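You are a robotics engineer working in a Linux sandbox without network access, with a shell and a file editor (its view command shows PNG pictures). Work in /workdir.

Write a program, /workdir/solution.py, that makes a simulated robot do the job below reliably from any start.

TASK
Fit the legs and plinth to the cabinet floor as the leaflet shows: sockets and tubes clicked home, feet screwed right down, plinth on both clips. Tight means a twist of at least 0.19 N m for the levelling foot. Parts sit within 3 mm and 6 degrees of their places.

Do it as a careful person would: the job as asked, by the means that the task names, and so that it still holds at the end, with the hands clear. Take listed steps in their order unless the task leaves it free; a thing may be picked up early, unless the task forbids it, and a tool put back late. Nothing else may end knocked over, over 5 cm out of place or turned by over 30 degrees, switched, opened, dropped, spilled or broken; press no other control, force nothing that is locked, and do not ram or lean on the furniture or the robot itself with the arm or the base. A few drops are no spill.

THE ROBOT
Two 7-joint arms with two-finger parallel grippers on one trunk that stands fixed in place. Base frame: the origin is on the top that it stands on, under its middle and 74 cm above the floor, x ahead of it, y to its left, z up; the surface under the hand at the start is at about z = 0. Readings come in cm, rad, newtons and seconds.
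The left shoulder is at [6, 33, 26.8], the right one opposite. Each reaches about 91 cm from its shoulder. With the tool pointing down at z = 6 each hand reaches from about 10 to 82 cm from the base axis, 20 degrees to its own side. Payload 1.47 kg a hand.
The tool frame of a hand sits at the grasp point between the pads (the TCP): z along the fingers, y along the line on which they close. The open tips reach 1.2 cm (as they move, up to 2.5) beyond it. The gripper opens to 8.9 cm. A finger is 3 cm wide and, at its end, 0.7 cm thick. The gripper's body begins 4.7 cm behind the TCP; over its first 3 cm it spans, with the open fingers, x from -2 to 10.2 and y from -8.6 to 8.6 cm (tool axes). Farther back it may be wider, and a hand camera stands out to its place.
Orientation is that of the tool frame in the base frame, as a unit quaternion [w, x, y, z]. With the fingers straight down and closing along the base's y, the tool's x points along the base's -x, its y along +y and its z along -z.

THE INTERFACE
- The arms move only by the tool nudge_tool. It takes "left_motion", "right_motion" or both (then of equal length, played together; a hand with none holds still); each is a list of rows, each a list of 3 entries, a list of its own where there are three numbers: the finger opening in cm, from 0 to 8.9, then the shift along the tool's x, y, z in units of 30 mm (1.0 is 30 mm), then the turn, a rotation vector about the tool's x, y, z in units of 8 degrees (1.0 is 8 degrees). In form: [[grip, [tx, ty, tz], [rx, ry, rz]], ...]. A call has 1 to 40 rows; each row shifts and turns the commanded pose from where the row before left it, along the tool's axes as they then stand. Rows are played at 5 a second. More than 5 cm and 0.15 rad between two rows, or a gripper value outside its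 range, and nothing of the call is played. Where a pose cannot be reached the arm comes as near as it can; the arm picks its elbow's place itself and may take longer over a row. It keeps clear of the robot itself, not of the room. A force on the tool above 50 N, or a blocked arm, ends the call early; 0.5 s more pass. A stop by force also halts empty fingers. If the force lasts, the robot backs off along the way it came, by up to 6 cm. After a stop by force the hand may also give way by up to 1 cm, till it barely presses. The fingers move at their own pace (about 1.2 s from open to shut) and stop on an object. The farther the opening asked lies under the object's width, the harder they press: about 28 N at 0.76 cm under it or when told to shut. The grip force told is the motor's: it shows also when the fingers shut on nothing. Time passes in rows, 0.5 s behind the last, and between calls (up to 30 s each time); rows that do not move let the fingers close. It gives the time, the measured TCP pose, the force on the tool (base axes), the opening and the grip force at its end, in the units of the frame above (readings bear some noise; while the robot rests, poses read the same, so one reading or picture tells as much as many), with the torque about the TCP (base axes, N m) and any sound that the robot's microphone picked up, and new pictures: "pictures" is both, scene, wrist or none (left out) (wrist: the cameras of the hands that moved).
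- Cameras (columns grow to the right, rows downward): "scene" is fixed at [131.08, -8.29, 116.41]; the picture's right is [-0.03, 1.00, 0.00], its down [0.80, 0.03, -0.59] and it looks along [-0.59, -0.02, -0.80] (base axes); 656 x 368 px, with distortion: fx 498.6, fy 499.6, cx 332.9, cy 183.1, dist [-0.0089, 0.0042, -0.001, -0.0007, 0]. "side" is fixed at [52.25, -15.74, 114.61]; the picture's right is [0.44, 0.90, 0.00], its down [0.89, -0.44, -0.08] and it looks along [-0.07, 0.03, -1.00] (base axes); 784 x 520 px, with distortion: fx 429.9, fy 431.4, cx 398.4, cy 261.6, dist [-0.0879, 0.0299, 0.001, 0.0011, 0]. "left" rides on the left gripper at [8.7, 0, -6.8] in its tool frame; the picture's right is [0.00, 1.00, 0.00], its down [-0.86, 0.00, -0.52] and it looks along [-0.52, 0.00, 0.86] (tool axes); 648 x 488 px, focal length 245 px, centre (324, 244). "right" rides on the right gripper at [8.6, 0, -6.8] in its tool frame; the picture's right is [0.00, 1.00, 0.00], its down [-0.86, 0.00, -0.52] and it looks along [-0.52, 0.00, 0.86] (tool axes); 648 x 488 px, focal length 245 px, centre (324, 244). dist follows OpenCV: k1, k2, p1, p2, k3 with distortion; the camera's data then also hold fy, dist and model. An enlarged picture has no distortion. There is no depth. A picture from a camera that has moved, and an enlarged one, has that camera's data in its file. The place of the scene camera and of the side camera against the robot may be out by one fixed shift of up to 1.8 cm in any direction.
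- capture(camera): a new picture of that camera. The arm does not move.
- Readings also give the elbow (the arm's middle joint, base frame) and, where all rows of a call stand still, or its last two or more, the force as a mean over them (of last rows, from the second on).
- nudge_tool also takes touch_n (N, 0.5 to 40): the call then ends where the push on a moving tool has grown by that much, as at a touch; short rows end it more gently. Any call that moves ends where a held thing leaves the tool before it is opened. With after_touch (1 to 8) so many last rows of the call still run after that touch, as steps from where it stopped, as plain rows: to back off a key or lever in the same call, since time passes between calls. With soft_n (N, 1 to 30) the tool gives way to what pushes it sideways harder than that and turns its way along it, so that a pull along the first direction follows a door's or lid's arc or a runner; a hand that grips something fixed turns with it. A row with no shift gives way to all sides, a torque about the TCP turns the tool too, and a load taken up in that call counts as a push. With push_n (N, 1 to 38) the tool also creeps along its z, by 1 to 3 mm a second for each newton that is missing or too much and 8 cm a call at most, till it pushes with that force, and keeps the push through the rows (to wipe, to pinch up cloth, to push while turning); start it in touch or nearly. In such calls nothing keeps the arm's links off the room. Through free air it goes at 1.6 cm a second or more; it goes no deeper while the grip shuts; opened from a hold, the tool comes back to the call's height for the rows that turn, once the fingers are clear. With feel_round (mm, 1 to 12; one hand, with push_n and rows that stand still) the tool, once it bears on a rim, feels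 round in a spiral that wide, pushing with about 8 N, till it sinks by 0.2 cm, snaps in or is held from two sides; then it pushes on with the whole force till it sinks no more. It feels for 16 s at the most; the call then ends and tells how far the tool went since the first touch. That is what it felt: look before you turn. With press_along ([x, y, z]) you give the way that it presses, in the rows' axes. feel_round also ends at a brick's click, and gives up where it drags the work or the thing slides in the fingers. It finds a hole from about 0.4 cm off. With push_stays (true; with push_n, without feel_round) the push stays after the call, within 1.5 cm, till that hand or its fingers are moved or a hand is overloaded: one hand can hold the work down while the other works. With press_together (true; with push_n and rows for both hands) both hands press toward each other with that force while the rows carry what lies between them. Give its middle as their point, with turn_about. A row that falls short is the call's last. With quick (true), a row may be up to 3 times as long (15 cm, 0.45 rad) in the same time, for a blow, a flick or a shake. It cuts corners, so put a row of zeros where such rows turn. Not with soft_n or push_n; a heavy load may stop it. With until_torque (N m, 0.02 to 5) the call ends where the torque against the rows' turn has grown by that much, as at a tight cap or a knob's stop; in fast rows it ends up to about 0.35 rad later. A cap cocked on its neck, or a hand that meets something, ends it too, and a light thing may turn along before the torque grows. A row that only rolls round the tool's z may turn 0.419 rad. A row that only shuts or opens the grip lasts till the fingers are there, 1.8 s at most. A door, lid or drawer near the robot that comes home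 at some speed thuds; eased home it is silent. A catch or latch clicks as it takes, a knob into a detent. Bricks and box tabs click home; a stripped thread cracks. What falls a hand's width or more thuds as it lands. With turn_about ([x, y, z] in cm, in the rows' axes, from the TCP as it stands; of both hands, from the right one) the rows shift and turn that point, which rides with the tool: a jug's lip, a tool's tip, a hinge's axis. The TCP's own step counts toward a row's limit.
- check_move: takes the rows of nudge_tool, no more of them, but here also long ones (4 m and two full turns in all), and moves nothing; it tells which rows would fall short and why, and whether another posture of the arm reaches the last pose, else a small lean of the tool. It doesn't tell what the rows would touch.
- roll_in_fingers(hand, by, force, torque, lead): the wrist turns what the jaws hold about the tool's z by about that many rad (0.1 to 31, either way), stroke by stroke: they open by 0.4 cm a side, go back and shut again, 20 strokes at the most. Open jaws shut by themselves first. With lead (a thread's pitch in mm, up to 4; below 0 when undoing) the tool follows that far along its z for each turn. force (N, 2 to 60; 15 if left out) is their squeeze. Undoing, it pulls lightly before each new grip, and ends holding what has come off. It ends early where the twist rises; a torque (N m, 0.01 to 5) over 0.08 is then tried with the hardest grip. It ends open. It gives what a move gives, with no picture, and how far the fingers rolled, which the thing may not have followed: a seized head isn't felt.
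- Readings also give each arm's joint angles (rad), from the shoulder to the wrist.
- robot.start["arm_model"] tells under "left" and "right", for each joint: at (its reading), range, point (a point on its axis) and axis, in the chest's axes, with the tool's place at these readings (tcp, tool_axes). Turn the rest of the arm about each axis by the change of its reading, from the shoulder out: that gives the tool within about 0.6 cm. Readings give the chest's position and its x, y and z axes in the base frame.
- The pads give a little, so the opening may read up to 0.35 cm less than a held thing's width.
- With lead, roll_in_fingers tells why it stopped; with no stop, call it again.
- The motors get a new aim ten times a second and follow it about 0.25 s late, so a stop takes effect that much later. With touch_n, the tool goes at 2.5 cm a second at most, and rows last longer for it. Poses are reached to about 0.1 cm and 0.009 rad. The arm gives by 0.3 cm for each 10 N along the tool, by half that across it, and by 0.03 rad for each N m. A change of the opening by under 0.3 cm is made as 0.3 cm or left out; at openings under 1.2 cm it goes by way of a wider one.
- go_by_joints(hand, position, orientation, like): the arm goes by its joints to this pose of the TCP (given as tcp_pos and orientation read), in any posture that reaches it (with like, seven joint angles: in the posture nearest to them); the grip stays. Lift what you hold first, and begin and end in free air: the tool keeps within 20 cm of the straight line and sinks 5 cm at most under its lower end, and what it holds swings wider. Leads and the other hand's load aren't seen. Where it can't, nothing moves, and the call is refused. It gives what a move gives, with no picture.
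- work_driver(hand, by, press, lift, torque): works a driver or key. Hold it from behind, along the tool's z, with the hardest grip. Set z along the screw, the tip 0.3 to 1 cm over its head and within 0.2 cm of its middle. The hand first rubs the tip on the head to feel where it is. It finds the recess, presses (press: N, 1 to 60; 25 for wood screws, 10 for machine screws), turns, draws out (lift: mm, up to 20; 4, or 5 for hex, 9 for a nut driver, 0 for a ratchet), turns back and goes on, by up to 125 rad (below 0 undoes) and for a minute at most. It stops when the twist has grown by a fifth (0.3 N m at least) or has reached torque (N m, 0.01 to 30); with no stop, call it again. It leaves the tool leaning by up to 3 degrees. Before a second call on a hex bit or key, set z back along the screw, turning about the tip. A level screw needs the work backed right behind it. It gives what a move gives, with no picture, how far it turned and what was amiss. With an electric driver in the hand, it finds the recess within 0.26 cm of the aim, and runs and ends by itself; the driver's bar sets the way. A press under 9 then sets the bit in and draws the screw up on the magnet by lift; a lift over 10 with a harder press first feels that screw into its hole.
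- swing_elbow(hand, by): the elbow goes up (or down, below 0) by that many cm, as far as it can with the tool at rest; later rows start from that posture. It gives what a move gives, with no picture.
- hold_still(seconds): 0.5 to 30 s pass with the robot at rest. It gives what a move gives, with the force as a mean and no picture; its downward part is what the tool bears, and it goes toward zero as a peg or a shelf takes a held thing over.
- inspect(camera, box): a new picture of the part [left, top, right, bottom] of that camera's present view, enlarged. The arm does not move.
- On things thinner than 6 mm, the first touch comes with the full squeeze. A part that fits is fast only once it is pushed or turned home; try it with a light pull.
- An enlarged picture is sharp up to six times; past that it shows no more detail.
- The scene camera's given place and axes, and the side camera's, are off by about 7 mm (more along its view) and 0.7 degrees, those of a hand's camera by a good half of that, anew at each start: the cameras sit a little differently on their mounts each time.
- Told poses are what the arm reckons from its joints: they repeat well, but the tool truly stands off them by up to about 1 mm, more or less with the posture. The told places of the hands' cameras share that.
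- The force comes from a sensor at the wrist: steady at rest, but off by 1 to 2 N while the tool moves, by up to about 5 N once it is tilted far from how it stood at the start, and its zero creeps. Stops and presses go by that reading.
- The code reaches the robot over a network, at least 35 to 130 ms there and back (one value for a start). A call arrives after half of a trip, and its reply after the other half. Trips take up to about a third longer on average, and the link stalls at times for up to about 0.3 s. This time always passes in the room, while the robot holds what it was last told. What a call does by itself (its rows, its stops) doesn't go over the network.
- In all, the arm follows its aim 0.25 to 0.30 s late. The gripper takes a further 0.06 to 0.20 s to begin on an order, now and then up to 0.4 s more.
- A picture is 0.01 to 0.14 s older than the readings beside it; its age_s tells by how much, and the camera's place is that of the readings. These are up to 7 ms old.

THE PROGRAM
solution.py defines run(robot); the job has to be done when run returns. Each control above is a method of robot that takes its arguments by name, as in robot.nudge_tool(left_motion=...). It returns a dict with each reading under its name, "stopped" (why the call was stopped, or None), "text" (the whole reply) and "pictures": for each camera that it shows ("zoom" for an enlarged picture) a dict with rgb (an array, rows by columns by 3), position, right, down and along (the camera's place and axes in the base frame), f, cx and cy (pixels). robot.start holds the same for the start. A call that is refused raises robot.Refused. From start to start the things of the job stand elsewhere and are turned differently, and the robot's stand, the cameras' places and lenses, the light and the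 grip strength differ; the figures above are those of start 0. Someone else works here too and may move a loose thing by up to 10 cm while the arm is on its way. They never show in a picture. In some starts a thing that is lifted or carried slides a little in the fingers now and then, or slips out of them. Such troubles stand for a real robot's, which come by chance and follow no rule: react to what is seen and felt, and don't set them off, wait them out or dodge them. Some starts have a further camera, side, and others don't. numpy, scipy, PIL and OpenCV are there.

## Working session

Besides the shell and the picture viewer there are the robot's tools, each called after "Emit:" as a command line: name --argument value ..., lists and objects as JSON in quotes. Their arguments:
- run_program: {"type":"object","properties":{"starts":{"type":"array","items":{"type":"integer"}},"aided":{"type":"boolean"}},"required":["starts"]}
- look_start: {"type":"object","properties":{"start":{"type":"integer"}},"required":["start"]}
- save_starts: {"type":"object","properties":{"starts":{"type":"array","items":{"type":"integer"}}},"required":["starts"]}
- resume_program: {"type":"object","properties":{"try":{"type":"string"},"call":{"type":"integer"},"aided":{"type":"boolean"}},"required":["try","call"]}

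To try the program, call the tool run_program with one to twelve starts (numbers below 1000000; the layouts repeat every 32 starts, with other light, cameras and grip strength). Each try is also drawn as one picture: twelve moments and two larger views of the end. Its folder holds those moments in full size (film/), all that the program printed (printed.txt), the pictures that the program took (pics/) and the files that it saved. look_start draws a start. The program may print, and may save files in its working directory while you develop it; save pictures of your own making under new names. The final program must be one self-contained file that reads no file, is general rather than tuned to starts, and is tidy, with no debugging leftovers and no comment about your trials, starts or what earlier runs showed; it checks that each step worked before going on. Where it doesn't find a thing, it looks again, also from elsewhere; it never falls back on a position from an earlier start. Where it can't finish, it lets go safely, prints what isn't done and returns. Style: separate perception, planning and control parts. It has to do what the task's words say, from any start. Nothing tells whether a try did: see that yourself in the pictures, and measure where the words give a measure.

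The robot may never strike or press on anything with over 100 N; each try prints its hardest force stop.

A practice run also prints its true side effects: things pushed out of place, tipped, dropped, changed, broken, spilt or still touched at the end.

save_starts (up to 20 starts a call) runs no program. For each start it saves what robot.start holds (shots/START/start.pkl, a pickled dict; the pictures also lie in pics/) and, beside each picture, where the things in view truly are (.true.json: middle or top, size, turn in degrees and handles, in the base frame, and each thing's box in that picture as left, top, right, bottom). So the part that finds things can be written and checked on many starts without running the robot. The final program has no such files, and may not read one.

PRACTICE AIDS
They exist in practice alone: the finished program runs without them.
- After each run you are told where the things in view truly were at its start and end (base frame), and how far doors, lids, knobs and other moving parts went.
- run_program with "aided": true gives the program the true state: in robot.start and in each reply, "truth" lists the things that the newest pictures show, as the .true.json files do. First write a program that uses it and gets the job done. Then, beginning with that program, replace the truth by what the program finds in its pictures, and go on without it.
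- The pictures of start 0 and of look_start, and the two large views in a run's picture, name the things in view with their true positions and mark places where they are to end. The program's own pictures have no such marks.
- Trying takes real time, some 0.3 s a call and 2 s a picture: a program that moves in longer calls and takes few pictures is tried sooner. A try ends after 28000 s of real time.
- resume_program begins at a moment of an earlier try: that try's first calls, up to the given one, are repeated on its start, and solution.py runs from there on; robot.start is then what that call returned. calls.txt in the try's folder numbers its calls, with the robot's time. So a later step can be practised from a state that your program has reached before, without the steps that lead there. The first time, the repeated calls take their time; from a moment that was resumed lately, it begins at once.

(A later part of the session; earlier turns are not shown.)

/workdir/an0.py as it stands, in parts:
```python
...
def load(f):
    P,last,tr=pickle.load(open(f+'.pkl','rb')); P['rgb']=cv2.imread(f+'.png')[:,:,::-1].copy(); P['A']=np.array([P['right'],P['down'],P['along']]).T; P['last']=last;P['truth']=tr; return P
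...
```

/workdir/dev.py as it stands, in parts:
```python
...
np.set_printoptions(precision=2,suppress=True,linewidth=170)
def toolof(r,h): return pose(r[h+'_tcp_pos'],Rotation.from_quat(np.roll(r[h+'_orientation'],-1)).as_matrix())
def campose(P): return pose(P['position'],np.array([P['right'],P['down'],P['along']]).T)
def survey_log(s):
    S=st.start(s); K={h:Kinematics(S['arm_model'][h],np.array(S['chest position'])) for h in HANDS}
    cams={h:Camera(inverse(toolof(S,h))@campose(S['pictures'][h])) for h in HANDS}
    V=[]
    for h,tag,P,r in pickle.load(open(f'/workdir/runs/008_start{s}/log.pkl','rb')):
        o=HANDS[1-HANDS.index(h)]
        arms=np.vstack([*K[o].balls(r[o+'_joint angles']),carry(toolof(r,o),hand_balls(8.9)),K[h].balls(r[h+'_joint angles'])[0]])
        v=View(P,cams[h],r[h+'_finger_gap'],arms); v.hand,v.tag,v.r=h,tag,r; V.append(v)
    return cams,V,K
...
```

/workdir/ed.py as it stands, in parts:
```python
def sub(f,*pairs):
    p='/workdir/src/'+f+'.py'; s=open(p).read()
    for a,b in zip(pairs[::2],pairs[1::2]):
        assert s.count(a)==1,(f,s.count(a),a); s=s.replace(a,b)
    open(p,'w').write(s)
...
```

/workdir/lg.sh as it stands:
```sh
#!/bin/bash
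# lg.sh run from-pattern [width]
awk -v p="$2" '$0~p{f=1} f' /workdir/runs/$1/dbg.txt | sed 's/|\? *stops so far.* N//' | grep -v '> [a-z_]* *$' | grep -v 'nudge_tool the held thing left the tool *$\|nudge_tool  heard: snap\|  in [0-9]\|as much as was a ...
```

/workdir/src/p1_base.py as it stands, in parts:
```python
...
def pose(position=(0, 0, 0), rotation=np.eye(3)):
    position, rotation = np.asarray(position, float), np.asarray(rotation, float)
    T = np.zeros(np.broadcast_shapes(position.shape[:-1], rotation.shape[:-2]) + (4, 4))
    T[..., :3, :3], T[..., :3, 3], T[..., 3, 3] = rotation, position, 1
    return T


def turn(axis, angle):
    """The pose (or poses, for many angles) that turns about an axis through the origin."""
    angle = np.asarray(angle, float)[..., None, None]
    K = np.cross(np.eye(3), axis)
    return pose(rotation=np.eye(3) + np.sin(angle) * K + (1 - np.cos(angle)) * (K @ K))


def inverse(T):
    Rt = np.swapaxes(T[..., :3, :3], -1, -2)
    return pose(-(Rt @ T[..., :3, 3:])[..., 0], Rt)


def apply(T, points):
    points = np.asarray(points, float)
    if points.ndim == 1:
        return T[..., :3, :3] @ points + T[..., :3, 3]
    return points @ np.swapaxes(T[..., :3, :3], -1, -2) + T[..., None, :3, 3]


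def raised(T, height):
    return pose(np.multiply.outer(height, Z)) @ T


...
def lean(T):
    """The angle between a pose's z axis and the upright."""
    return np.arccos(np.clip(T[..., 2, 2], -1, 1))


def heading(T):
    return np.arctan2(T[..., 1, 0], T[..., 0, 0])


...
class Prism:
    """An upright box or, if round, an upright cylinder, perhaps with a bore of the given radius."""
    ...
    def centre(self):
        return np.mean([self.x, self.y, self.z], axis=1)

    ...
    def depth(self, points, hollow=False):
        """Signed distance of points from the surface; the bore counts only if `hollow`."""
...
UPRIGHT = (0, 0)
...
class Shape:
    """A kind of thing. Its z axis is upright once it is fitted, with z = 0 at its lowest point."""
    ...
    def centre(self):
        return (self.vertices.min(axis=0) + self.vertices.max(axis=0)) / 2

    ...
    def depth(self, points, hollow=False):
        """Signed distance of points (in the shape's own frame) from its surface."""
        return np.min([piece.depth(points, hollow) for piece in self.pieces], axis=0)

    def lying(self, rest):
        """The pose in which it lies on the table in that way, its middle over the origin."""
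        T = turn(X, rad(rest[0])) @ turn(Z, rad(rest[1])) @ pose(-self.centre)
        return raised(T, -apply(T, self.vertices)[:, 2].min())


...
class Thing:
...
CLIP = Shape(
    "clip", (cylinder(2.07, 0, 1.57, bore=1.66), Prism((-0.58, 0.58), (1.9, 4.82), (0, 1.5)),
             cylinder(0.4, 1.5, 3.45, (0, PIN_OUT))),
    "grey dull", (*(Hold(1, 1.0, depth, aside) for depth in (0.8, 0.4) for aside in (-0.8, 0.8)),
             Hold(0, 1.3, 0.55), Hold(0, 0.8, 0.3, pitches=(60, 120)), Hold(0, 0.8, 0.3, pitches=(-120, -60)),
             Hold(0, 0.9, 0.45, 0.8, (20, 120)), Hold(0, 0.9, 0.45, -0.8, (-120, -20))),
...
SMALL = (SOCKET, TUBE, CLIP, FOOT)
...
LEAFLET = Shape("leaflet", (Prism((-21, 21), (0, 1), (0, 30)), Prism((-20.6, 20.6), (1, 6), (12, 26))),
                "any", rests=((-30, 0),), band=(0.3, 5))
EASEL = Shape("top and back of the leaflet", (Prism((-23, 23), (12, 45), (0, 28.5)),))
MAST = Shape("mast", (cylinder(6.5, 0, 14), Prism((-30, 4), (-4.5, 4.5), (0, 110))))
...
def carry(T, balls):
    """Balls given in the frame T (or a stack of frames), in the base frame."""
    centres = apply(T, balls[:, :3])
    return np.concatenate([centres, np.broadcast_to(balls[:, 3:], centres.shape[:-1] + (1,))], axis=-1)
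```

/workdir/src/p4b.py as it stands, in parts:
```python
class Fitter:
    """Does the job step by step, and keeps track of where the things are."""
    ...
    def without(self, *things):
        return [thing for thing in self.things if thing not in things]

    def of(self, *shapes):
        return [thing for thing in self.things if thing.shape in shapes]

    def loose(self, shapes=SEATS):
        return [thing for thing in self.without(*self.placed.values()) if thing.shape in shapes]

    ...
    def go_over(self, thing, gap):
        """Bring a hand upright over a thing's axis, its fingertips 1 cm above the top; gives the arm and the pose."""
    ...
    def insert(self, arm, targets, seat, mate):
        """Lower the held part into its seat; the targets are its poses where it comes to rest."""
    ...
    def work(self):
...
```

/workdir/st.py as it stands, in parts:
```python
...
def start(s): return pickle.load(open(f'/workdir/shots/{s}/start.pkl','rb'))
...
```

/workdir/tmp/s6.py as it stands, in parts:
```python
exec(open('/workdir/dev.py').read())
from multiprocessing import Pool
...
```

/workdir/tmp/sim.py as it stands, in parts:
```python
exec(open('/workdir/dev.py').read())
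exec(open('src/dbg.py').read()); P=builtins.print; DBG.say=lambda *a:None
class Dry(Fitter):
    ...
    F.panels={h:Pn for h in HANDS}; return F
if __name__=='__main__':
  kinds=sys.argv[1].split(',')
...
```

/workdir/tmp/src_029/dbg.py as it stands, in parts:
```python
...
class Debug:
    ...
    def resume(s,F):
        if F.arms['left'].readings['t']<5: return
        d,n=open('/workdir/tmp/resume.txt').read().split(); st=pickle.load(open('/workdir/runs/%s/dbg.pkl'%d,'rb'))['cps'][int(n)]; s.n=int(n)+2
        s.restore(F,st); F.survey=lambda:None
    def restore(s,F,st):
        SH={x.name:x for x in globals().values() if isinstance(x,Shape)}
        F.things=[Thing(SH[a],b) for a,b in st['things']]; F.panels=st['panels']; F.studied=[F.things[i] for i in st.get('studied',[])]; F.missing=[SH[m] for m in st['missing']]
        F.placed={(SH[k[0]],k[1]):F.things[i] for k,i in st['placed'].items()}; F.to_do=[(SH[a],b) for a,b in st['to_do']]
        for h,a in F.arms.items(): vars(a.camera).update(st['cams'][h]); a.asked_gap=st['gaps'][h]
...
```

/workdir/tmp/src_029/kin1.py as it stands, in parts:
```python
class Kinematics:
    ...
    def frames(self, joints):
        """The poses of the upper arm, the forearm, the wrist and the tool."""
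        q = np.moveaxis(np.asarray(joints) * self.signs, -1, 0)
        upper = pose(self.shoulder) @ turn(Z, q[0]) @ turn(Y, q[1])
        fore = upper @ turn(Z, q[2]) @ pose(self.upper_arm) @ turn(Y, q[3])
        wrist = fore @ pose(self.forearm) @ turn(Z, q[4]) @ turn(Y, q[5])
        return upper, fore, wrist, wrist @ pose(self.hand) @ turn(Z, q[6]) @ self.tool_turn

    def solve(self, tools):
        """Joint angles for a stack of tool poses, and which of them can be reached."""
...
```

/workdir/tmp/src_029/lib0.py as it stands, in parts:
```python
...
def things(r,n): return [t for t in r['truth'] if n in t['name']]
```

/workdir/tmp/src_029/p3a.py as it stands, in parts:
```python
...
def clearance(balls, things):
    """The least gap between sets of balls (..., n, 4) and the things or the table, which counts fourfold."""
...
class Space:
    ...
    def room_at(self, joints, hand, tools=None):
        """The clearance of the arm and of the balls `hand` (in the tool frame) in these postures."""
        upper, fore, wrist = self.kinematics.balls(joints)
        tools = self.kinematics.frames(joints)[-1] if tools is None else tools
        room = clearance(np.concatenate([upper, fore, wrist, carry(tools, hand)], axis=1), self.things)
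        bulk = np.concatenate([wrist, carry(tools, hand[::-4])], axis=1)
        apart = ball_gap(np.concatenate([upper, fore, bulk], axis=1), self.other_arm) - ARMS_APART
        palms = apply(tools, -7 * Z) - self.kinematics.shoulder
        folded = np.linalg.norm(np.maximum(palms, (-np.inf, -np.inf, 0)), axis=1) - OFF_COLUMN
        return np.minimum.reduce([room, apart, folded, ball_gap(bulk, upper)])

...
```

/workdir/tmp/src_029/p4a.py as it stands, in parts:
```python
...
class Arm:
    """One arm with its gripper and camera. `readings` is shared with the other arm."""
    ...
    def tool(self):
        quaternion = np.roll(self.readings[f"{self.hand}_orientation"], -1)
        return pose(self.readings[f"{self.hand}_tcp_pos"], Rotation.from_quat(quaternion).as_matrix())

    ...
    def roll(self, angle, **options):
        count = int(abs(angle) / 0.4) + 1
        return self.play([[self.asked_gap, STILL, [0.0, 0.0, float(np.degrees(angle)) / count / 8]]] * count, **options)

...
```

Emit:
run_program --starts '[42,47,64,65,67,68,69,70,71,72]' --aided true

```text
start 42: the program ran to its end; ended at 925 s after 539 calls; force stops 0; side effects: none; picture: runs/030_start42/film.png
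truly, at the start (base frame, cm): plinth clip middle [35.6, 27.6, 1.9], turned -118.0 degrees; plinth clip middle [25.7, 31.2, 1.9], turned 72.0 degrees; plinth board middle [76.3, -33.2, 7.5], turned 45.0 degrees; leg socket middle [36.2, 12.7, 2.2], turned -99.0 degrees; leg tube middle [74.4, -12.7, 1.5], turned 4.0 degrees; levelling foot middle [86.7, -38.9, 2.5], turned 179.0 degrees; leg socket middle [22.2, 23.9, 2.1], turned 141.0 degrees; leg tube middle [82.6, -17.4, 1.5], turned -17.0 degrees; levelling foot middle [56.6, -25.1, 2.5], turned -162.0 degrees; leg socket middle [18.8, 4.3, 2.1], turned -95.0 degrees; leg tube middle [65.6, -16.5, 5.2], turned 135.0 degrees; levelling foot middle [39.3, -23.6, 2.5], turned 176.0 degrees; leg socket middle [8.5, 12.5, 2.1], turned 137.0 degrees; leg tube middle [68.5, -23.3, 1.5], turned -136.0 degrees; levelling foot middle [51.5, -33.2, 2.5], turned 122.0 degrees; cabinet floor panel middle [47.5, -4.1, 0.9], turned 135.0 degrees
truly, at the end (base frame, cm): plinth clip middle [49.3, -16.4, 6.9], turned 134.0 degrees; plinth clip middle [35.2, -2.2, 6.9], turned 136.0 degrees; plinth board middle [76.3, -33.2, 7.5], turned 45.0 degrees; leg socket middle [61.0, -4.9, 3.0], turned -136.0 degrees; leg tube middle [46.9, 9.3, 7.6], turned 24.0 degrees; levelling foot middle [86.7, -38.9, 2.5], turned 179.0 degrees; leg socket middle [46.9, 9.3, 3.0], turned 135.0 degrees; leg tube middle [50.3, -15.4, 7.6], turned -11.0 degrees; levelling foot middle [46.9, 9.3, 13.9], turned -156.0 degrees; leg socket middle [50.3, -15.4, 3.0], turned -135.0 degrees; leg tube middle [36.2, -1.2, 7.6], turned 144.0 degrees; levelling foot middle [36.2, -1.2, 13.9], turned -172.0 degrees; leg socket middle [36.2, -1.2, 3.0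], turned -135.0 degrees; leg tube middle [61.0, -4.9, 7.6], turned -105.0 degrees; levelling foot middle [61.0, -4.9, 13.9], turned 129.0 degrees; cabinet leaflet middle [38.5, -47.1, 13.3], turned 130.0 degrees
Trying again: a clip is not where it was.
Trying again: no foot can be taken where it lies.
Trying again: no foot can be taken where it lies.
Trying again: no foot can be taken where it lies.
Trying again: no foot can be taken where it lies.
Trying again: no foot can be taken where it lies.
Trying again: no foot can be taken where it lies.
Trying again: no foot can be taken where it lies.
Giving up: no foot can be taken where it lies.
Not done: foot 2, plinth 1

start 47: the program ran to its end; ended at 427 s after 213 calls; force stops 0; side effects: none; picture: runs/030_start47/film.png
truly, at the start (base frame, cm): plinth clip middle [37.9, 21.5, 1.9], turned -37.0 degrees; plinth clip middle [24.2, 36.1, 1.9], turned 143.0 degrees; plinth board middle [76.3, -33.2, 7.5], turned 45.0 degrees; leg socket middle [29.1, 13.7, 2.1], turned -4.0 degrees; leg tube middle [71.2, -10.5, 1.5], turned -141.0 degrees; levelling foot middle [46.4, -31.9, 2.5], turned 51.0 degrees; leg socket middle [21.4, 24.8, 2.1], turned -62.0 degrees; leg tube middle [79.9, -18.8, 5.2], turned 121.0 degrees; levelling foot middle [71.6, -28.9, 2.5], turned 138.0 degrees; leg socket middle [19.9, -0.8, 2.1], turned 170.0 degrees; leg tube middle [60.0, -21.3, 1.5], turned -165.0 degrees; levelling foot middle [62.9, -32.2, 2.5], turned 75.0 degrees; leg socket middle [12.0, 14.2, 2.1], turned 47.0 degrees; leg tube middle [70.7, -18.5, 1.5], turned -163.0 degrees; levelling foot middle [54.4, -39.4, 2.5], turned -113.0 degrees; cabinet floor panel middle [47.5, -4.1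, 0.9], turned 135.0 degrees
truly, at the end (base frame, cm): plinth clip middle [37.9, 21.5, 1.9], turned -37.0 degrees; plinth clip middle [24.2, 36.1, 1.9], turned 143.0 degrees; plinth board middle [76.3, -33.2, 7.5], turned 45.0 degrees; leg socket middle [60.9, -4.8, 3.0], turned -45.0 degrees; leg tube middle [71.2, -10.5, 1.5], turned -141.0 degrees; levelling foot middle [46.4, -31.9, 2.5], turned 51.0 degrees; leg socket middle [46.7, 9.3, 3.0], turned -45.0 degrees; leg tube middle [79.9, -18.8, 5.2], turned 121.0 degrees; levelling foot middle [71.6, -28.9, 2.5], turned 138.0 degrees; leg socket middle [50.3, -15.4, 3.0], turned 135.0 degrees; leg tube middle [60.0, -21.3, 1.5], turned -165.0 degrees; levelling foot middle [62.9, -32.2, 2.5], turned 75.0 degrees; leg socket middle [36.2, -1.3, 3.0], turned 135.0 degrees; leg tube middle [70.7, -18.5, 1.5], turned -163.0 degrees; levelling foot middle [54.4, -39.4, 2.5], turned -113.0 degrees; cabinet leaflet middle [37.1, -49.6, 13.3], turned 122.0 degrees
Trying again: a tube is not where it was.
Trying again: a tube is not where it was.
Trying again: a tube is not where it was.
Trying again: a tube is not where it was.
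Trying again: a tube is not where it was.
Trying again: a tube is not where it was.
Trying again: a tube is not where it was.
Giving up: a tube is not where it was.
Not done: tube 1, tube 2, tube 3, tube 4, clip 1, clip 2, foot 1, foot 2, foot 3, foot 4, plinth 1

start 64: the program ran to its end; ended at 167 s after 94 calls; force stops 0; side effects: none; picture: runs/030_start64/film.png
truly, at the start (base frame, cm): plinth clip middle [31.6, 12.2, 1.9], turned 56.0 degrees; plinth clip middle [6.9, 20.8, 1.9], turned 22.0 degrees; plinth board middle [69.3, -40.3, 7.5], turned 45.0 degrees; leg socket middle [25.5, 8.0, 2.1], turned 120.0 degrees; leg tube middle [62.4, -15.9, 1.5], turned -58.0 degrees; levelling foot middle [55.1, -37.9, 2.5], turned -31.0 degrees; leg socket middle [22.2, 16.4, 2.1], turned 148.0 degrees; leg tube middle [78.2, -23.3, 1.5], turned 26.0 degrees; levelling foot middle [43.2, -41.1, 2.5], turned -39.0 degrees; leg socket middle [15.4, -4.1, 2.1], turned -165.0 degrees; leg tube middle [60.2, -22.5, 1.5], turned -3.0 degrees; levelling foot middle [33.4, -39.0, 2.5], turned -162.0 degrees; leg socket middle [10.0, 8.7, 2.1], turned -42.0 degrees; leg tube middle [67.9, -29.9, 1.5], turned 29.0 degrees; levelling foot middle [80.7, -41.4, 2.5], turned -132.0 degrees; cabinet floor panel middle [40.4, -11.2, 0.9], turned 135.0 degrees
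truly, at the end (base frame, cm): plinth clip middle [31.6, 12.2, 1.9], turned 56.0 degrees; plinth clip middle [6.9, 20.8, 1.9], turned 22.0 degrees; plinth board middle [69.3, -40.3, 7.5], turned 45.0 degrees; leg socket middle [53.9, -11.9, 3.0], turned 135.0 degrees; leg tube middle [62.4, -15.9, 1.5], turned -58.0 degrees; levelling foot middle [55.1, -37.9, 2.5], turned -31.0 degrees; leg socket middle [22.2, 16.4, 2.1], turned 148.0 degrees; leg tube middle [78.2, -23.3, 1.5], turned 26.0 degrees; levelling foot middle [43.2, -41.1, 2.5], turned -39.0 degrees; leg socket middle [43.3, -22.5, 3.1], turned -135.0 degrees; leg tube middle [60.2, -22.5, 1.5], turned -3.0 degrees; levelling foot middle [33.4, -39.0, 2.5], turned -162.0 degrees; leg socket middle [10.0, 8.7, 2.1], turned -42.0 degrees; leg tube middle [67.9, -29.9, 1.5], turned 29.0 degrees; levelling foot middle [80.7, -41.4, 2.5], turned -132.0 degrees; cabinet leaflet middle [26.1, -53.7, 13.3], turned 135.0 degrees
Trying again: there is no room for a hand over the socket.
Trying again: there is no room for a hand over the socket.
Trying again: there is no room for a hand over the socket.
Trying again: there is no room for a hand over the socket.
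Trying again: there is no room for a hand over the socket.
Trying again: there is no room for a hand over the socket.
Trying again: there is no room for a hand over the socket.
Giving up: there is no room for a hand over the socket.
Not done: socket 1, socket 2, socket 3, tube 1, tube 2, tube 3, tube 4, clip 1, clip 2, foot 1, foot 2, foot 3, foot 4, plinth 1

start 65: the program ran to its end; ended at 1029 s after 562 calls; force stops 0; side effects: none; picture: runs/030_start65/film.png
truly, at the start (base frame, cm): plinth clip middle [33.0, 15.0, 1.9], turned 40.0 degrees; plinth clip middle [22.2, 31.1, 1.9], turned -130.0 degrees; plinth board middle [72.8, -36.7, 7.5], turned 45.0 degrees; leg socket middle [26.6, 7.9, 2.1], turned -121.0 degrees; leg tube middle [71.2, -16.6, 5.2], turned 112.0 degrees; levelling foot middle [64.0, -33.1, 2.5], turned -17.0 degrees; leg socket middle [25.7, 22.0, 2.1], turned 78.0 degrees; leg tube middle [79.1, -20.7, 1.5], turned 60.0 degrees; levelling foot middle [40.7, -32.9, 2.5], turned -19.0 degrees; leg socket middle [22.2, 0.2, 2.1], turned -97.0 degrees; leg tube middle [60.7, -19.7, 1.5], turned 21.0 degrees; levelling foot middle [51.9, -27.7, 2.5], turned -60.0 degrees; leg socket middle [15.4, 8.8, 2.1], turned 72.0 degrees; leg tube middle [69.1, -23.4, 5.2], turned 144.0 degrees; levelling foot middle [54.9, -40.9, 2.5], turned 118.0 degrees; cabinet floor panel middle [44.0, -7.6, 0.9], turned 135.0 degrees
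truly, at the end (base frame, cm): plinth clip middle [45.8, -19.9, 6.9], turned 136.0 degrees; plinth clip middle [31.7, -5.8, 6.9], turned 136.0 degrees; plinth board middle [36.1, -15.5, 8.9], turned 135.0 degrees; leg socket middle [43.4, 5.8, 3.0], turned -135.0 degrees; leg tube middle [43.4, 5.8, 7.6], turned 121.0 degrees; levelling foot middle [43.4, 5.8, 13.9], turned -12.0 degrees; leg socket middle [57.4, -8.4, 3.0], turned 45.0 degrees; leg tube middle [57.4, -8.4, 7.6], turned 107.0 degrees; levelling foot middle [32.7, -4.7, 13.9], turned -11.0 degrees; leg socket middle [46.7, -19.0, 3.0], turned -136.0 degrees; leg tube middle [46.7, -19.0, 7.6], turned -129.0 degrees; levelling foot middle [57.4, -8.4, 13.9], turned -49.0 degrees; leg socket middle [32.7, -4.7, 3.0], turned 44.0 degrees; leg tube middle [32.7, -4.7, 7.6], turned 169.0 degrees; levelling foot middle [46.7, -19.0, 13.9], turned 130.0 degrees; cabinet leaflet middle [33.0, -54.9, 13.3], turned 145.0 degrees

start 67: the program ran to its end; ended at 431 s after 223 calls; force stops 0; side effects: none; picture: runs/030_start67/film.png
truly, at the start (base frame, cm): plinth clip middle [34.1, 21.7, 1.9], turned 40.0 degrees; plinth clip middle [24.1, 31.3, 1.9], turned 67.0 degrees; plinth board middle [69.3, -33.2, 7.5], turned 45.0 degrees; leg socket middle [27.1, 14.4, 2.1], turned 141.0 degrees; leg tube middle [64.0, -10.4, 5.2], turned 127.0 degrees; levelling foot middle [55.5, -21.3, 2.5], turned 135.0 degrees; leg socket middle [16.0, 26.5, 2.1], turned 55.0 degrees; leg tube middle [68.4, -19.2, 1.5], turned 62.0 degrees; levelling foot middle [31.5, -21.5, 2.5], turned -170.0 degrees; leg socket middle [20.1, 10.7, 2.1], turned 66.0 degrees; leg tube middle [59.0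, -15.1, 5.2], turned 135.0 degrees; levelling foot middle [39.1, -35.1, 2.5], turned -121.0 degrees; leg socket middle [3.1, 12.7, 2.1], turned -116.0 degrees; leg tube middle [51.8, -26.9, 1.5], turned 119.0 degrees; levelling foot middle [72.2, -43.6, 2.5], turned -154.0 degrees; cabinet floor panel middle [40.4, -4.1, 0.9], turned 135.0 degrees
truly, at the end (base frame, cm): plinth clip middle [34.1, 21.7, 1.9], turned 40.0 degrees; plinth clip middle [24.1, 31.3, 1.9], turned 67.0 degrees; plinth board middle [69.3, -33.2, 7.5], turned 45.0 degrees; leg socket middle [53.9, -4.7, 3.0], turned 45.0 degrees; leg tube middle [64.0, -10.4, 5.2], turned 127.0 degrees; levelling foot middle [55.5, -21.3, 2.5], turned 135.0 degrees; leg socket middle [39.7, 9.5, 3.0], turned 135.0 degrees; leg tube middle [68.4, -19.2, 1.5], turned 62.0 degrees; levelling foot middle [31.5, -21.5, 2.5], turned -170.0 degrees; leg socket middle [43.3, -15.3, 3.0], turned 45.0 degrees; leg tube middle [59.0, -15.1, 5.2], turned 135.0 degrees; levelling foot middle [39.1, -35.1, 2.5], turned -121.0 degrees; leg socket middle [29.1, -1.1, 3.0], turned -135.0 degrees; leg tube middle [51.8, -26.9, 1.5], turned 119.0 degrees; levelling foot middle [72.2, -43.6, 2.5], turned -154.0 degrees; cabinet leaflet middle [30.4, -51.0, 13.3], turned 143.0 degrees
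Trying again: the socket has to be taken another way.
Trying again: a tube is not where it was.
Trying again: a tube is not where it was.
Trying again: a tube is not where it was.
Trying again: a tube is not where it was.
Trying again: a tube is not where it was.
Trying again: a tube is not where it was.
Trying again: a tube is not where it was.
Giving up: a tube is not where it was.
Not done: tube 1, tube 2, tube 3, tube 4, clip 1, clip 2, foot 1, foot 2, foot 3, foot 4, plinth 1

start 68: the program ran to its end; ended at 357 s after 203 calls; force stops 0; side effects: none; picture: runs/030_start68/film.png
truly, at the start (base frame, cm): plinth clip middle [36.5, 17.9, 1.9], turned 53.0 degrees; plinth clip middle [26.4, 24.2, 1.9], turned 19.0 degrees; plinth board middle [76.3, -33.2, 7.5], turned 45.0 degrees; leg socket middle [30.3, 10.9, 2.1], turned 37.0 degrees; leg tube middle [72.1, -6.2, 1.5], turned 50.0 degrees; levelling foot middle [63.1, -23.2, 2.5], turned 145.0 degrees; leg socket middle [10.2, 14.1, 2.1], turned -124.0 degrees; leg tube middle [84.1, -18.3, 1.5], turned 48.0 degrees; levelling foot middle [55.0, -41.1, 2.5], turned 44.0 degrees; leg socket middle [25.2, 5.8, 2.1], turned -144.0 degrees; leg tube middle [66.4, -16.3, 1.5], turned -92.0 degrees; levelling foot middle [51.6, -31.8, 2.5], turned 158.0 degrees; leg socket middle [15.9, -8.4, 2.1], turned -132.0 degrees; leg tube middle [72.3, -23.5, 1.5], turned -136.0 degrees; levelling foot middle [65.7, -34.2, 2.5], turned 113.0 degrees; cabinet leaflet middle [34.8, -45.6, 13.3], turned 133.0 degrees
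truly, at the end (base frame, cm): plinth clip middle [36.5, 17.9, 1.9], turned 53.0 degrees; plinth clip middle [26.4, 24.2, 1.9], turned 19.0 degrees; plinth board middle [76.3, -33.2, 7.5], turned 45.0 degrees; leg socket middle [61.0, -4.7, 3.0], turned 45.0 degrees; leg tube middle [72.1, -6.2, 1.5], turned 50.0 degrees; levelling foot middle [63.1, -23.2, 2.5], turned 145.0 degrees; leg socket middle [36.2, -1.1, 3.0], turned -46.0 degrees; leg tube middle [84.1, -18.3, 1.5], turned 48.0 degrees; levelling foot middle [55.0, -41.1, 2.5], turned 44.0 degrees; leg socket middle [50.4, -15.3, 3.0], turned -135.0 degrees; leg tube middle [66.4, -16.3, 1.5], turned -92.0 degrees; levelling foot middle [51.6, -31.8, 2.5], turned 158.0 degrees; leg socket middle [46.8, 9.5, 3.0], turned -45.0 degrees; leg tube middle [72.3, -23.5, 1.5], turned -136.0 degrees; levelling foot middle [65.7, -34.2, 2.5], turned 113.0 degrees; cabinet leaflet middle [34.8, -45.6, 13.3], turned 133.0 degrees
Trying again: a tube is not where it was.
Trying again: a tube is not where it was.
Trying again: a tube is not where it was.
Trying again: a tube is not where it was.
Trying again: a tube is not where it was.
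Trying again: a tube is not where it was.
Trying again: a tube is not where it was.
Giving up: a tube is not where it was.
Not done: tube 1, tube 2, tube 3, tube 4, clip 1, clip 2, foot 1, foot 2, foot 3, foot 4, plinth 1

start 69: the program ran to its end; ended at 993 s after 556 calls; force stops 0; side effects: none; picture: runs/030_start69/film.png
truly, at the start (base frame, cm): plinth clip middle [36.0, 16.1, 1.9], turned 54.0 degrees; plinth clip middle [13.7, 22.8, 1.9], turned 8.0 degrees; plinth board middle [69.3, -40.3, 7.5], turned 45.0 degrees; leg socket middle [25.7, 5.7, 2.1], turned 33.0 degrees; leg tube middle [69.6, -18.5, 5.2], turned 127.0 degrees; levelling foot middle [34.2, -32.5, 2.5], turned -72.0 degrees; leg socket middle [22.0, 12.9, 2.1], turned 120.0 degrees; leg tube middle [76.2, -24.9, 1.5], turned 57.0 degrees; levelling foot middle [50.0, -36.1, 2.5], turned -15.0 degrees; leg socket middle [12.9, -4.2, 2.1], turned -47.0 degrees; leg tube middle [59.9, -22.7, 1.5], turned 57.0 degrees; levelling foot middle [75.0, -44.1, 2.5], turned 112.0 degrees; leg socket middle [12.3, 6.9, 2.1], turned 149.0 degrees; leg tube middle [69.2, -29.3, 1.5], turned -106.0 degrees; levelling foot middle [51.0, -48.2, 2.5], turned 18.0 degrees; cabinet floor panel middle [40.4, -11.2, 0.9], turned 135.0 degrees
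truly, at the end (base frame, cm): plinth clip middle [42.3, -23.5, 6.9], turned 135.0 degrees; plinth clip middle [28.2, -9.2, 6.9], turned 135.0 degrees; plinth board middle [32.6, -19.0, 8.9], turned 135.0 degrees; leg socket middle [43.2, -22.5, 3.0], turned -46.0 degrees; leg tube middle [29.2, -8.3, 7.6], turned 136.0 degrees; levelling foot middle [29.2, -8.3, 13.9], turned -65.0 degrees; leg socket middle [53.9, -12.0, 3.0], turned 45.0 degrees; leg tube middle [53.9, -12.0, 7.6], turned -34.0 degrees; levelling foot middle [39.8, 2.2, 13.9], turned -3.0 degrees; leg socket middle [39.8, 2.2, 3.0], turned -45.0 degrees; leg tube middle [39.8, 2.2, 7.6], turned 97.0 degrees; levelling foot middle [43.2, -22.5, 13.9], turned 119.0 degrees; leg socket middle [29.2, -8.3, 3.0], turned 135.0 degrees; leg tube middle [43.2, -22.5, 7.6], turned -40.0 degrees; levelling foot middle [53.9, -12.0, 13.9], turned 30.0 degrees; cabinet leaflet middle [38.4, -59.7, 13.3], turned 132.0 degrees

start 70: the program ran to its end; ended at 391 s after 211 calls; force stops 0; side effects: none; picture: runs/030_start70/film.png
truly, at the start (base frame, cm): plinth clip middle [37.4, 18.1, 1.9], turned 37.0 degrees; plinth clip middle [23.5, 25.3, 1.9], turned 58.0 degrees; plinth board middle [72.8, -36.7, 7.5], turned 45.0 degrees; leg socket middle [26.5, 15.2, 2.1], turned 137.0 degrees; leg tube middle [67.4, -11.3, 1.5], turned 58.0 degrees; levelling foot middle [42.9, -32.9, 2.5], turned -66.0 degrees; leg socket middle [7.4, 17.6, 2.1], turned 176.0 degrees; leg tube middle [78.0, -20.9, 1.5], turned -77.0 degrees; levelling foot middle [54.5, -30.1, 2.5], turned -115.0 degrees; leg socket middle [21.6, 6.0, 2.1], turned 106.0 degrees; leg tube middle [60.5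, -22.3, 1.5], turned 171.0 degrees; levelling foot middle [51.8, -42.0, 2.5], turned 98.0 degrees; leg socket middle [18.7, 18.3, 2.1], turned -108.0 degrees; leg tube middle [73.0, -28.4, 1.5], turned -119.0 degrees; levelling foot middle [63.4, -34.9, 2.5], turned 123.0 degrees; cabinet floor panel middle [44.0, -7.6, 0.9], turned 135.0 degrees
truly, at the end (base frame, cm): plinth clip middle [37.4, 18.1, 1.9], turned 37.0 degrees; plinth clip middle [23.5, 25.3, 1.9], turned 58.0 degrees; plinth board middle [72.8, -36.7, 7.5], turned 45.0 degrees; leg socket middle [57.4, -8.2, 3.0], turned 135.0 degrees; leg tube middle [67.4, -11.3, 1.5], turned 58.0 degrees; levelling foot middle [42.9, -32.9, 2.5], turned -66.0 degrees; leg socket middle [32.7, -4.7, 3.0], turned -135.0 degrees; leg tube middle [78.0, -20.9, 1.5], turned -77.0 degrees; levelling foot middle [54.5, -30.1, 2.5], turned -115.0 degrees; leg socket middle [46.8, -18.8, 3.0], turned 45.0 degrees; leg tube middle [60.5, -22.3, 1.5], turned 171.0 degrees; levelling foot middle [51.8, -42.0, 2.5], turned 98.0 degrees; leg socket middle [43.3, 5.9, 3.0], turned -135.0 degrees; leg tube middle [73.0, -28.4, 1.5], turned -119.0 degrees; levelling foot middle [63.4, -34.9, 2.5], turned 123.0 degrees; cabinet leaflet middle [32.1, -50.7, 13.3], turned 128.0 degrees
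Trying again: a tube is not where it was.
Trying again: a tube is not where it was.
Trying again: a tube is not where it was.
Trying again: a tube is not where it was.
Trying again: a tube is not where it was.
Trying again: a tube is not where it was.
Trying again: a tube is not where it was.
Giving up: a tube is not where it was.
Not done: tube 1, tube 2, tube 3, tube 4, clip 1, clip 2, foot 1, foot 2, foot 3, foot 4, plinth 1

start 71: the program ran to its end; ended at 1086 s after 621 calls; force stops 0; side effects: none; picture: runs/030_start71/film.png
truly, at the start (base frame, cm): plinth clip middle [38.2, 24.0, 1.9], turned -165.0 degrees; plinth clip middle [17.0, 36.4, 1.9], turned -147.0 degrees; plinth board middle [76.3, -33.2, 7.5], turned 45.0 degrees; leg socket middle [34.8, 16.6, 2.1], turned 136.0 degrees; leg tube middle [71.6, -7.0, 1.5], turned 54.0 degrees; levelling foot middle [61.0, -20.1, 2.5], turned -83.0 degrees; leg socket middle [25.9, 24.1, 2.1], turned 110.0 degrees; leg tube middle [73.8, -13.0, 1.5], turned -106.0 degrees; levelling foot middle [68.4, -29.5, 2.5], turned 142.0 degrees; leg socket middle [24.2, 3.5, 2.1], turned -74.0 degrees; leg tube middle [65.8, -14.9, 5.2], turned 131.0 degrees; levelling foot middle [46.2, -32.5, 2.5], turned -84.0 degrees; leg socket middle [11.0, 4.8, 2.1], turned 122.0 degrees; leg tube middle [74.9, -23.2, 1.5], turned 176.0 degrees; levelling foot middle [59.2, -39.8, 2.5], turned 60.0 degrees; cabinet floor panel middle [47.5, -4.1, 0.9], turned 135.0 degrees
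truly, at the end (base frame, cm): plinth clip middle [49.3, -16.4, 6.9], turned 136.0 degrees; plinth clip middle [35.2, -2.2, 6.9], turned 135.0 degrees; plinth board middle [39.6, -12.0, 8.9], turned 135.0 degrees; leg socket middle [60.9, -4.9, 3.0], turned 135.0 degrees; leg tube middle [46.9, 9.4, 7.6], turned -48.0 degrees; levelling foot middle [46.9, 9.4, 13.9], turned -72.0 degrees; leg socket middle [46.9, 9.4, 3.0], turned 135.0 degrees; leg tube middle [50.3, -15.4, 7.6], turned -164.0 degrees; levelling foot middle [50.3, -15.4, 13.9], turned 138.0 degrees; leg socket middle [50.3, -15.4, 3.0], turned -135.0 degrees; leg tube middle [36.2, -1.2, 7.6], turned 111.0 degrees; levelling foot middle [36.2, -1.2, 13.9], turned -78.0 degrees; leg socket middle [36.2, -1.2, 3.0], turned 135.0 degrees; leg tube middle [60.9, -4.9, 7.6], turned 170.0 degrees; levelling foot middle [60.9, -4.9, 13.9], turned 72.0 degrees; cabinet leaflet middle [40.0, -51.9, 13.3], turned 138.0 degrees
Trying again: the left hand cannot get to its goal.
Trying again: the left hand cannot get to its goal.

start 72: the program ran to its end; ended at 426 s after 215 calls; force stops 0; side effects: none; picture: runs/030_start72/film.png
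truly, at the start (base frame, cm): plinth clip middle [41.8, 21.3, 1.9], turned 48.0 degrees; plinth clip middle [19.8, 25.2, 1.9], turned 100.0 degrees; plinth board middle [76.3, -33.2, 7.5], turned 45.0 degrees; leg socket middle [32.4, 14.4, 2.1], turned 157.0 degrees; leg tube middle [69.8, -8.4, 1.5], turned 54.0 degrees; levelling foot middle [63.8, -22.1, 2.5], turned 113.0 degrees; leg socket middle [27.6, 20.4, 2.1], turned 132.0 degrees; leg tube middle [85.5, -17.5, 1.5], turned 134.0 degrees; levelling foot middle [65.0, -33.5, 2.5], turned -153.0 degrees; leg socket middle [24.1, 5.3, 2.1], turned 27.0 degrees; leg tube middle [69.7, -14.0, 5.2], turned 139.0 degrees; levelling foot middle [78.3, -14.9, 2.5], turned 45.0 degrees; leg socket middle [18.4, 13.2, 2.1], turned -169.0 degrees; leg tube middle [71.7, -19.9, 5.2], turned 144.0 degrees; levelling foot middle [52.6, -30.9, 2.5], turned -131.0 degrees; cabinet floor panel middle [47.5, -4.1, 0.9], turned 135.0 degrees
truly, at the end (base frame, cm): plinth clip middle [41.8, 21.3, 1.9], turned 48.0 degrees; plinth clip middle [19.8, 25.2, 1.9], turned 100.0 degrees; plinth board middle [76.3, -33.2, 7.5], turned 45.0 degrees; leg socket middle [61.0, -4.7, 3.0], turned 135.0 degrees; leg tube middle [69.8, -8.4, 1.5], turned 54.0 degrees; levelling foot middle [63.8, -22.1, 2.5], turned 113.0 degrees; leg socket middle [46.8, 9.5, 3.0], turned 135.0 degrees; leg tube middle [85.5, -17.5, 1.5], turned 134.0 degrees; levelling foot middle [65.0, -33.5, 2.5], turned -153.0 degrees; leg socket middle [50.4, -15.3, 3.0], turned 45.0 degrees; leg tube middle [69.7, -14.0, 5.2], turned 139.0 degrees; levelling foot middle [78.3, -14.9, 2.5], turned 45.0 degrees; leg socket middle [36.2, -1.2, 3.0], turned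 -135.0 degrees; leg tube middle [71.7, -19.9, 5.2], turned 144.0 degrees; levelling foot middle [52.6, -30.9, 2.5], turned -131.0 degrees; cabinet leaflet middle [36.9, -40.9, 13.3], turned 140.0 degrees
Trying again: a tube is not where it was.
Trying again: a tube is not where it was.
Trying again: a tube is not where it was.
Trying again: a tube is not where it was.
Trying again: a tube is not where it was.
Trying again: a tube is not where it was.
Trying again: a tube is not where it was.
Giving up: a tube is not where it was.
Not done: tube 1, tube 2, tube 3, tube 4, clip 1, clip 2, foot 1, foot 2, foot 3, foot 4, plinth 1
```

```bash
cd /workdir; ./lg.sh 030_start68 'CHECKPOINT tube' 200 | head -14; echo; ./lg.sh 030_start47 'CHECKPOINT tube' 200 | head -8; echo;  ./lg.sh 030_start64 'CHECKPOINT socket' 200 | sed 's/(Hold(piece=\([0-9]\).*))/p\1/' | head -24; echo; ./lg.sh 030_start42 'CHECKPOINT foot' 200 | tail -22 | head -8; grep -m3 'world\|found' runs/030_start42/dbg.txt; grep 'take foot' runs/029_start42/dbg.txt
```

```text
145 t242 CHECKPOINT tube
145 t242 ends [84. -18. 2.] []
145 t242 Trying again: a tube is not where it was.
154 t252 world 11 missing [] views 45
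154 t252 ends [84. -18. 2.] []
154 t252 Trying again: a tube is not where it was.
162 t266 world 11 missing [] views 49
162 t266 ends [84. -18. 2.] []
162 t266 Trying again: a tube is not where it was.
170 t280 world 11 missing [] views 53
170 t280 ends [66. -16. 2.] []
170 t280 Trying again: a tube is not where it was.
178 t295 world 11 missing [] views 57
178 t295 ends [84. -18. 2.] []

147 t247 CHECKPOINT tube
147 t247 ends [71. -18. 2.] []
147 t247 Trying again: a tube is not where it was.
156 t260 world 11 missing [] views 45
156 t260 ends [60. -21. 2.] []
156 t260 Trying again: a tube is not where it was.
166 t293 world 11 missing [] views 49
166 t293 ends [80. -19. 5.] []

56 t76 CHECKPOINT socket
56 t76 take socket [25.5 7.9 2.1] left p0, '1.00 1.10') [0. 0.]
59 t112 pre #0 0.82 [-0.01 0.09 0.] [0. 0. 1.2] true[-0.02 -0.04 0.05] tilt 0
65 t121 found steady 0.72 free 0.76 moved 0.15 [-0.06 -0.02 0.11]
65 t121 held #1 0.72 [0. 0. 0.] [0. 0. 0.] true[0.08 -0.06 -0.04] tilt 0
65 t121 mate #2 1.00 [0.07 0.01 0.] [0. 0. 0.] 
69 t127 enter 1.05 False
75 t136 press 25 1 -0.97 -1.13
79 t140 seat #3 0.73 [0.03 0.04 0.] [0. 0. 1.5] true[0.04 -0.02 0.05] tilt 0
79 t140 CHECKPOINT socket
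79 t140 take socket [15.4 -4.1 2.1] left p0, '1.00 1.10') [8. 8.]
82 t145 pre #4 0.73 [0.11 0.04 0.] [0. 0. -0.6] true[-0.11 -0.06 0.05] tilt 0
89 t157 found steady 0.75 free 0.77 moved 0.12 [-0.08 -0.04 0.02]
89 t157 held #5 0.75 [0. 0. 0.] [0. 0. 0.] true[-0.01 0. 0.11] tilt 0
89 t157 mate #6 1.00 [0.1 -0.03 -0.01] [0. 0. 0.] 
91 t162 enter 0.91 True
93 t164 Trying again: there is no room for a hand over the socket.
93 t164 Trying again: there is no room for a hand over the socket.
93 t164 Trying again: there is no room for a hand over the socket.
93 t164 Trying again: there is no room for a hand over the socket.
93 t164 Trying again: there is no room for a hand over the socket.
93 t164 Trying again: there is no room for a hand over the socket.
93 t164 Trying again: there is no room for a hand over the socket.
93 t164 Giving up: there is no room for a hand over the socket.

462 t769 stroke [-0.03 0. -3.3] 2.539 [0.03, 0.18, 0.02] [-1.4, 1.3, 2.9] None
465 t789 > roll_in_fingers the twist at the wrist rose to the torque asked for fingers rolled: 2.723 | strokes: 3
465 t789 roll [0.01 0. -3.68] the twist at the wrist rose to the torque asked for ist at the wrist rose to the torque asked for
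467 t790 seat #58 0.83 [0.02 -0.04 0.] [0. 0. 0.] true[-0.03 0.01 0.05] tilt 0
467 t790 CHECKPOINT foot
467 t790 Trying again: no foot can be taken where it lies.
478 t810 world 2 missing [] views 97
478 t810 Trying again: no foot can be taken where it lies.
54 t67    found tube [ 65.6 -16.5   5.2] 0 0.6
54 t67 world 15 missing [] views 29
64 t114    found steady 0.64 free 0.68 moved 0.15 [ 0.05  0.04 -0.08]
366 t634 take foot [ 56.7 -25.2   2.4] right (Hold(piece=0, height=4.6, depth=1.2, aside=0.0, pitches=(-180, 180)), '1.00 1.50') [0. 0.]
406 t714 take foot [ 39.4 -23.6   2.4] right (Hold(piece=0, height=4.6, depth=1.2, aside=0.0, pitches=(-180, 180)), '1.00 1.50') [0. 0.]
443 t789 take foot [ 51.5 -33.2   2.4] right (Hold(piece=0, height=4.6, depth=1.2, aside=0.0, pitches=(-180, 180)), '1.00 1.50') [0. 0.]
486 t870 take foot [ 86.8 -39.    2.4] right (Hold(piece=0, height=4.6, depth=0.6, aside=0.0, pitches=(-180, 180)), '1.00 1.50') [30. 30.]
```

```bash
cd /workdir && python3 - <<'E'
from ed import *
sub('p1_base','''EASEL = Shape("top and back of the leaflet", (Prism((-23, 23), (12, 45), (0, 28.5)),))''','''EASEL = Shape("top and back of the leaflet", (Prism((-23, 23), (12, 45), (0, 28.5)),))     # hands keep out of it''')
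sub('p3a','''        room = clearance(np.concatenate([upper, fore, wrist, carry(tools, hand)], axis=1), self.things)
''','''        solid = [thing for thing in self.things if thing.shape is not EASEL]
        rooms = clearance(np.hstack([upper, fore, wrist]), solid), clearance(carry(tools, hand), self.things)
''','np.minimum.reduce([room, apart, folded,','np.minimum.reduce([*rooms, apart, folded,')
E
cat > tmp/fake.py <<'E'
# kinematic dry run of the whole control flow from a logged first checkpoint: fake.py RUN...
exec(open('/workdir/dev.py').read())
exec(open('src/dbg.py').read()); P=builtins.print
from multiprocessing import Pool
class Quiet:
    def __getattr__(s,k): return lambda *a,**kw:None
DBG=Quiet(); OUT=[]
def print(*a): OUT.append(' '.join(map(str,a)))
def put(s,q,T=None):
    T=s.kinematics.frames(q)[-1] if T is None else T
    s.readings.update({s.hand+'_joint angles':q,s.hand+'_tcp_pos':T[:3,3],s.hand+'_orientation':np.roll(Rotation.from_matrix(T[:3,:3]).as_quat(),1)})
    if s.load: s.load.pose=s.tool@s.held
def move(s,goal,step=2,touch=None):
    q,ok=s.kinematics.solve(goal[None],spare=-0.03)
    if not ok[0]: OUT.append('unreach %s %s'%(s.hand,goal[:3,3].round()))
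    put(s,q[0],goal); return False
def set_gap(s,g): s.asked_gap=g; s.readings[s.hand+'_finger_gap']=g
def grasp(s,t,h,w): set_gap(s,w); s.load,s.held,s.width=t,h,w
Arm.swing=put; Arm.move=move; Arm.set_gap=set_gap; Arm.grasp=grasp; Arm.look=lambda *a:1
def fit_resting(t,v,*a): return t,0.8*bool(len(v))
fit_seated=fit_edges=fit_resting
def fit_held(t,*a): return t,.8
def has_gone(*a): return False
def tell_ends(t,v,o): return [t.pose,t.pose],np.ones((len(v),2))
class Dry(Fitter):
    def click_home(s,t): a,T=s.go_over(t,2.8); a.move(raised(T,2))
    def screw_down(s,t): a,T=s.go_over(t,6.6); a.move(raised(T,2))
    def find_again(s,t):
        if t.shape is CLIP and .1<lean(t.pose)<1: t.pose=pose([*t.centre[:2],apply(t.pose,CLIP.vertices)[:,2].min()])@turn(Z,heading(t.pose))@CLIP.lying(UPRIGHT)
    def stage(s,t,serves):
        r=Fitter.stage(s,t,serves)
        if r: OUT.append('staged '+t.shape.name)
        return r
    def tour(s,arm,target,count,*a,**k):
        v=Fitter.tour(s,arm,target,count,*a,**k)
        if len(v)<count: OUT.append('few views %s %s %d'%(arm.hand,target.round(),len(v)))
        return v
def world(d):
    class R: start=st.start(0)
    F=Dry(R); C=pickle.load(open('/workdir/runs/%s/dbg.pkl'%d,'rb'))['cps']; Debug().restore(F,C[min(C)])
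    for a in F.arms.values(): put(a,a.parked)
    if not F.of(EASEL): l=F.of(LEAFLET)[0]; F.things.append(Thing(EASEL,pose(l.pose[:3,3]*(1,1,0))@turn(Z,heading(l.pose))))
    F.survey=lambda:None; return F
def one(d):
    OUT.clear(); t=time.time(); F=world(d)
    if F.missing: return
    try: F.work()
    except Setback as e: OUT.append('FAIL %s'%e)
    P(d,'%.0fs'%(time.time()-t),' | '.join(OUT[:9]),flush=True)
if __name__=='__main__':
    with Pool(2) as p: p.map(one,sys.argv[1:],1)
E
export OMP_NUM_THREADS=1 OPENBLAS_NUM_THREADS=1; time python3 tmp/fake.py $(ls runs | grep 030_)
```

```text
030_start47 18s staged tube
030_start42 24s staged tube | staged tube
030_start64 13s staged tube
030_start65 10s staged tube
030_start67 14s 
030_start68 20s staged tube | staged tube
030_start69 13s staged tube
030_start70 16s staged tube | staged tube
030_start71 15s staged tube | staged tube
030_start72 29s staged tube | staged foot
real	1m39.677s
user	2m50.261s
sys	0m1.144s
```

```bash
cd /workdir && cat > tmp/fake2.py <<'E'
src=open('/workdir/tmp/fake.py').read().split("def one(d)")[0]; exec(src)
RUNS=sorted(d.split('/')[-2] for d in glob.glob('/workdir/runs/0[23][05679]_*/dbg.pkl') if d.split('/')[-2][:3]>='025')
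def gap(a,b): return min(p.depth(apply(q.pose,q.shape.skin)).min() for p,q in((a,b),(b,a)))
def shaken(seed):
    rng=np.random.default_rng(seed)
    while True:
        d=RUNS[rng.integers(len(RUNS))]
        try: F=world(d)
        except Exception: continue
        if not F.missing and not F.placed: break
    Pn=F.panels['right']
    for t in F.loose(SMALL):
        for _ in range(30):
            c=t.centre*(1,1,0); n=Thing(t.shape,pose(c+[*rng.normal(0,2.5,2),0])@turn(Z,rng.uniform(0,7))@pose(-c)@t.pose)
            if min(gap(n,o) for o in F.without(t))>1.2 and apply(inverse(Pn),n.corners)[:,1].min()>-19.5: t.pose=n.pose; break
    return d,F
def one(seed):
    OUT.clear(); t=time.time(); d,F=shaken(seed)
    try: F.work()
    except Setback as e: OUT.insert(0,'FAIL %s %s'%(e,[(x.centre.round().tolist(),round(np.degrees(heading(x.pose)))) for x in F.loose([F.to_do[0][0]])]))
    O=[o for o in OUT if not o.startswith('staged')]
    if O or len(OUT)>4: P(seed,d,'%.0fs'%(time.time()-t),len(OUT)-len(O),' | '.join(O[:4]),flush=True)
if __name__=='__main__':
    with Pool(2) as p: p.map(one,range(int(sys.argv[1]),int(sys.argv[2])),1)
E
export OMP_NUM_THREADS=1 OPENBLAS_NUM_THREADS=1; time timeout 570 python3 tmp/fake2.py 0 50
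```

```text
26 030_start67 43s 0 FAIL the left arm has no clear way [([0.0, 11.0, 2.0], 47)] | Trying again: the left arm has no clear way. | Trying again: the left arm has no clear way. | Trying again: the left arm has no clear way.
33 030_start68 44s 2 Trying again: the left arm has no clear way.
real	7m14.424s
user	14m10.523s
sys	0m1.099s
```

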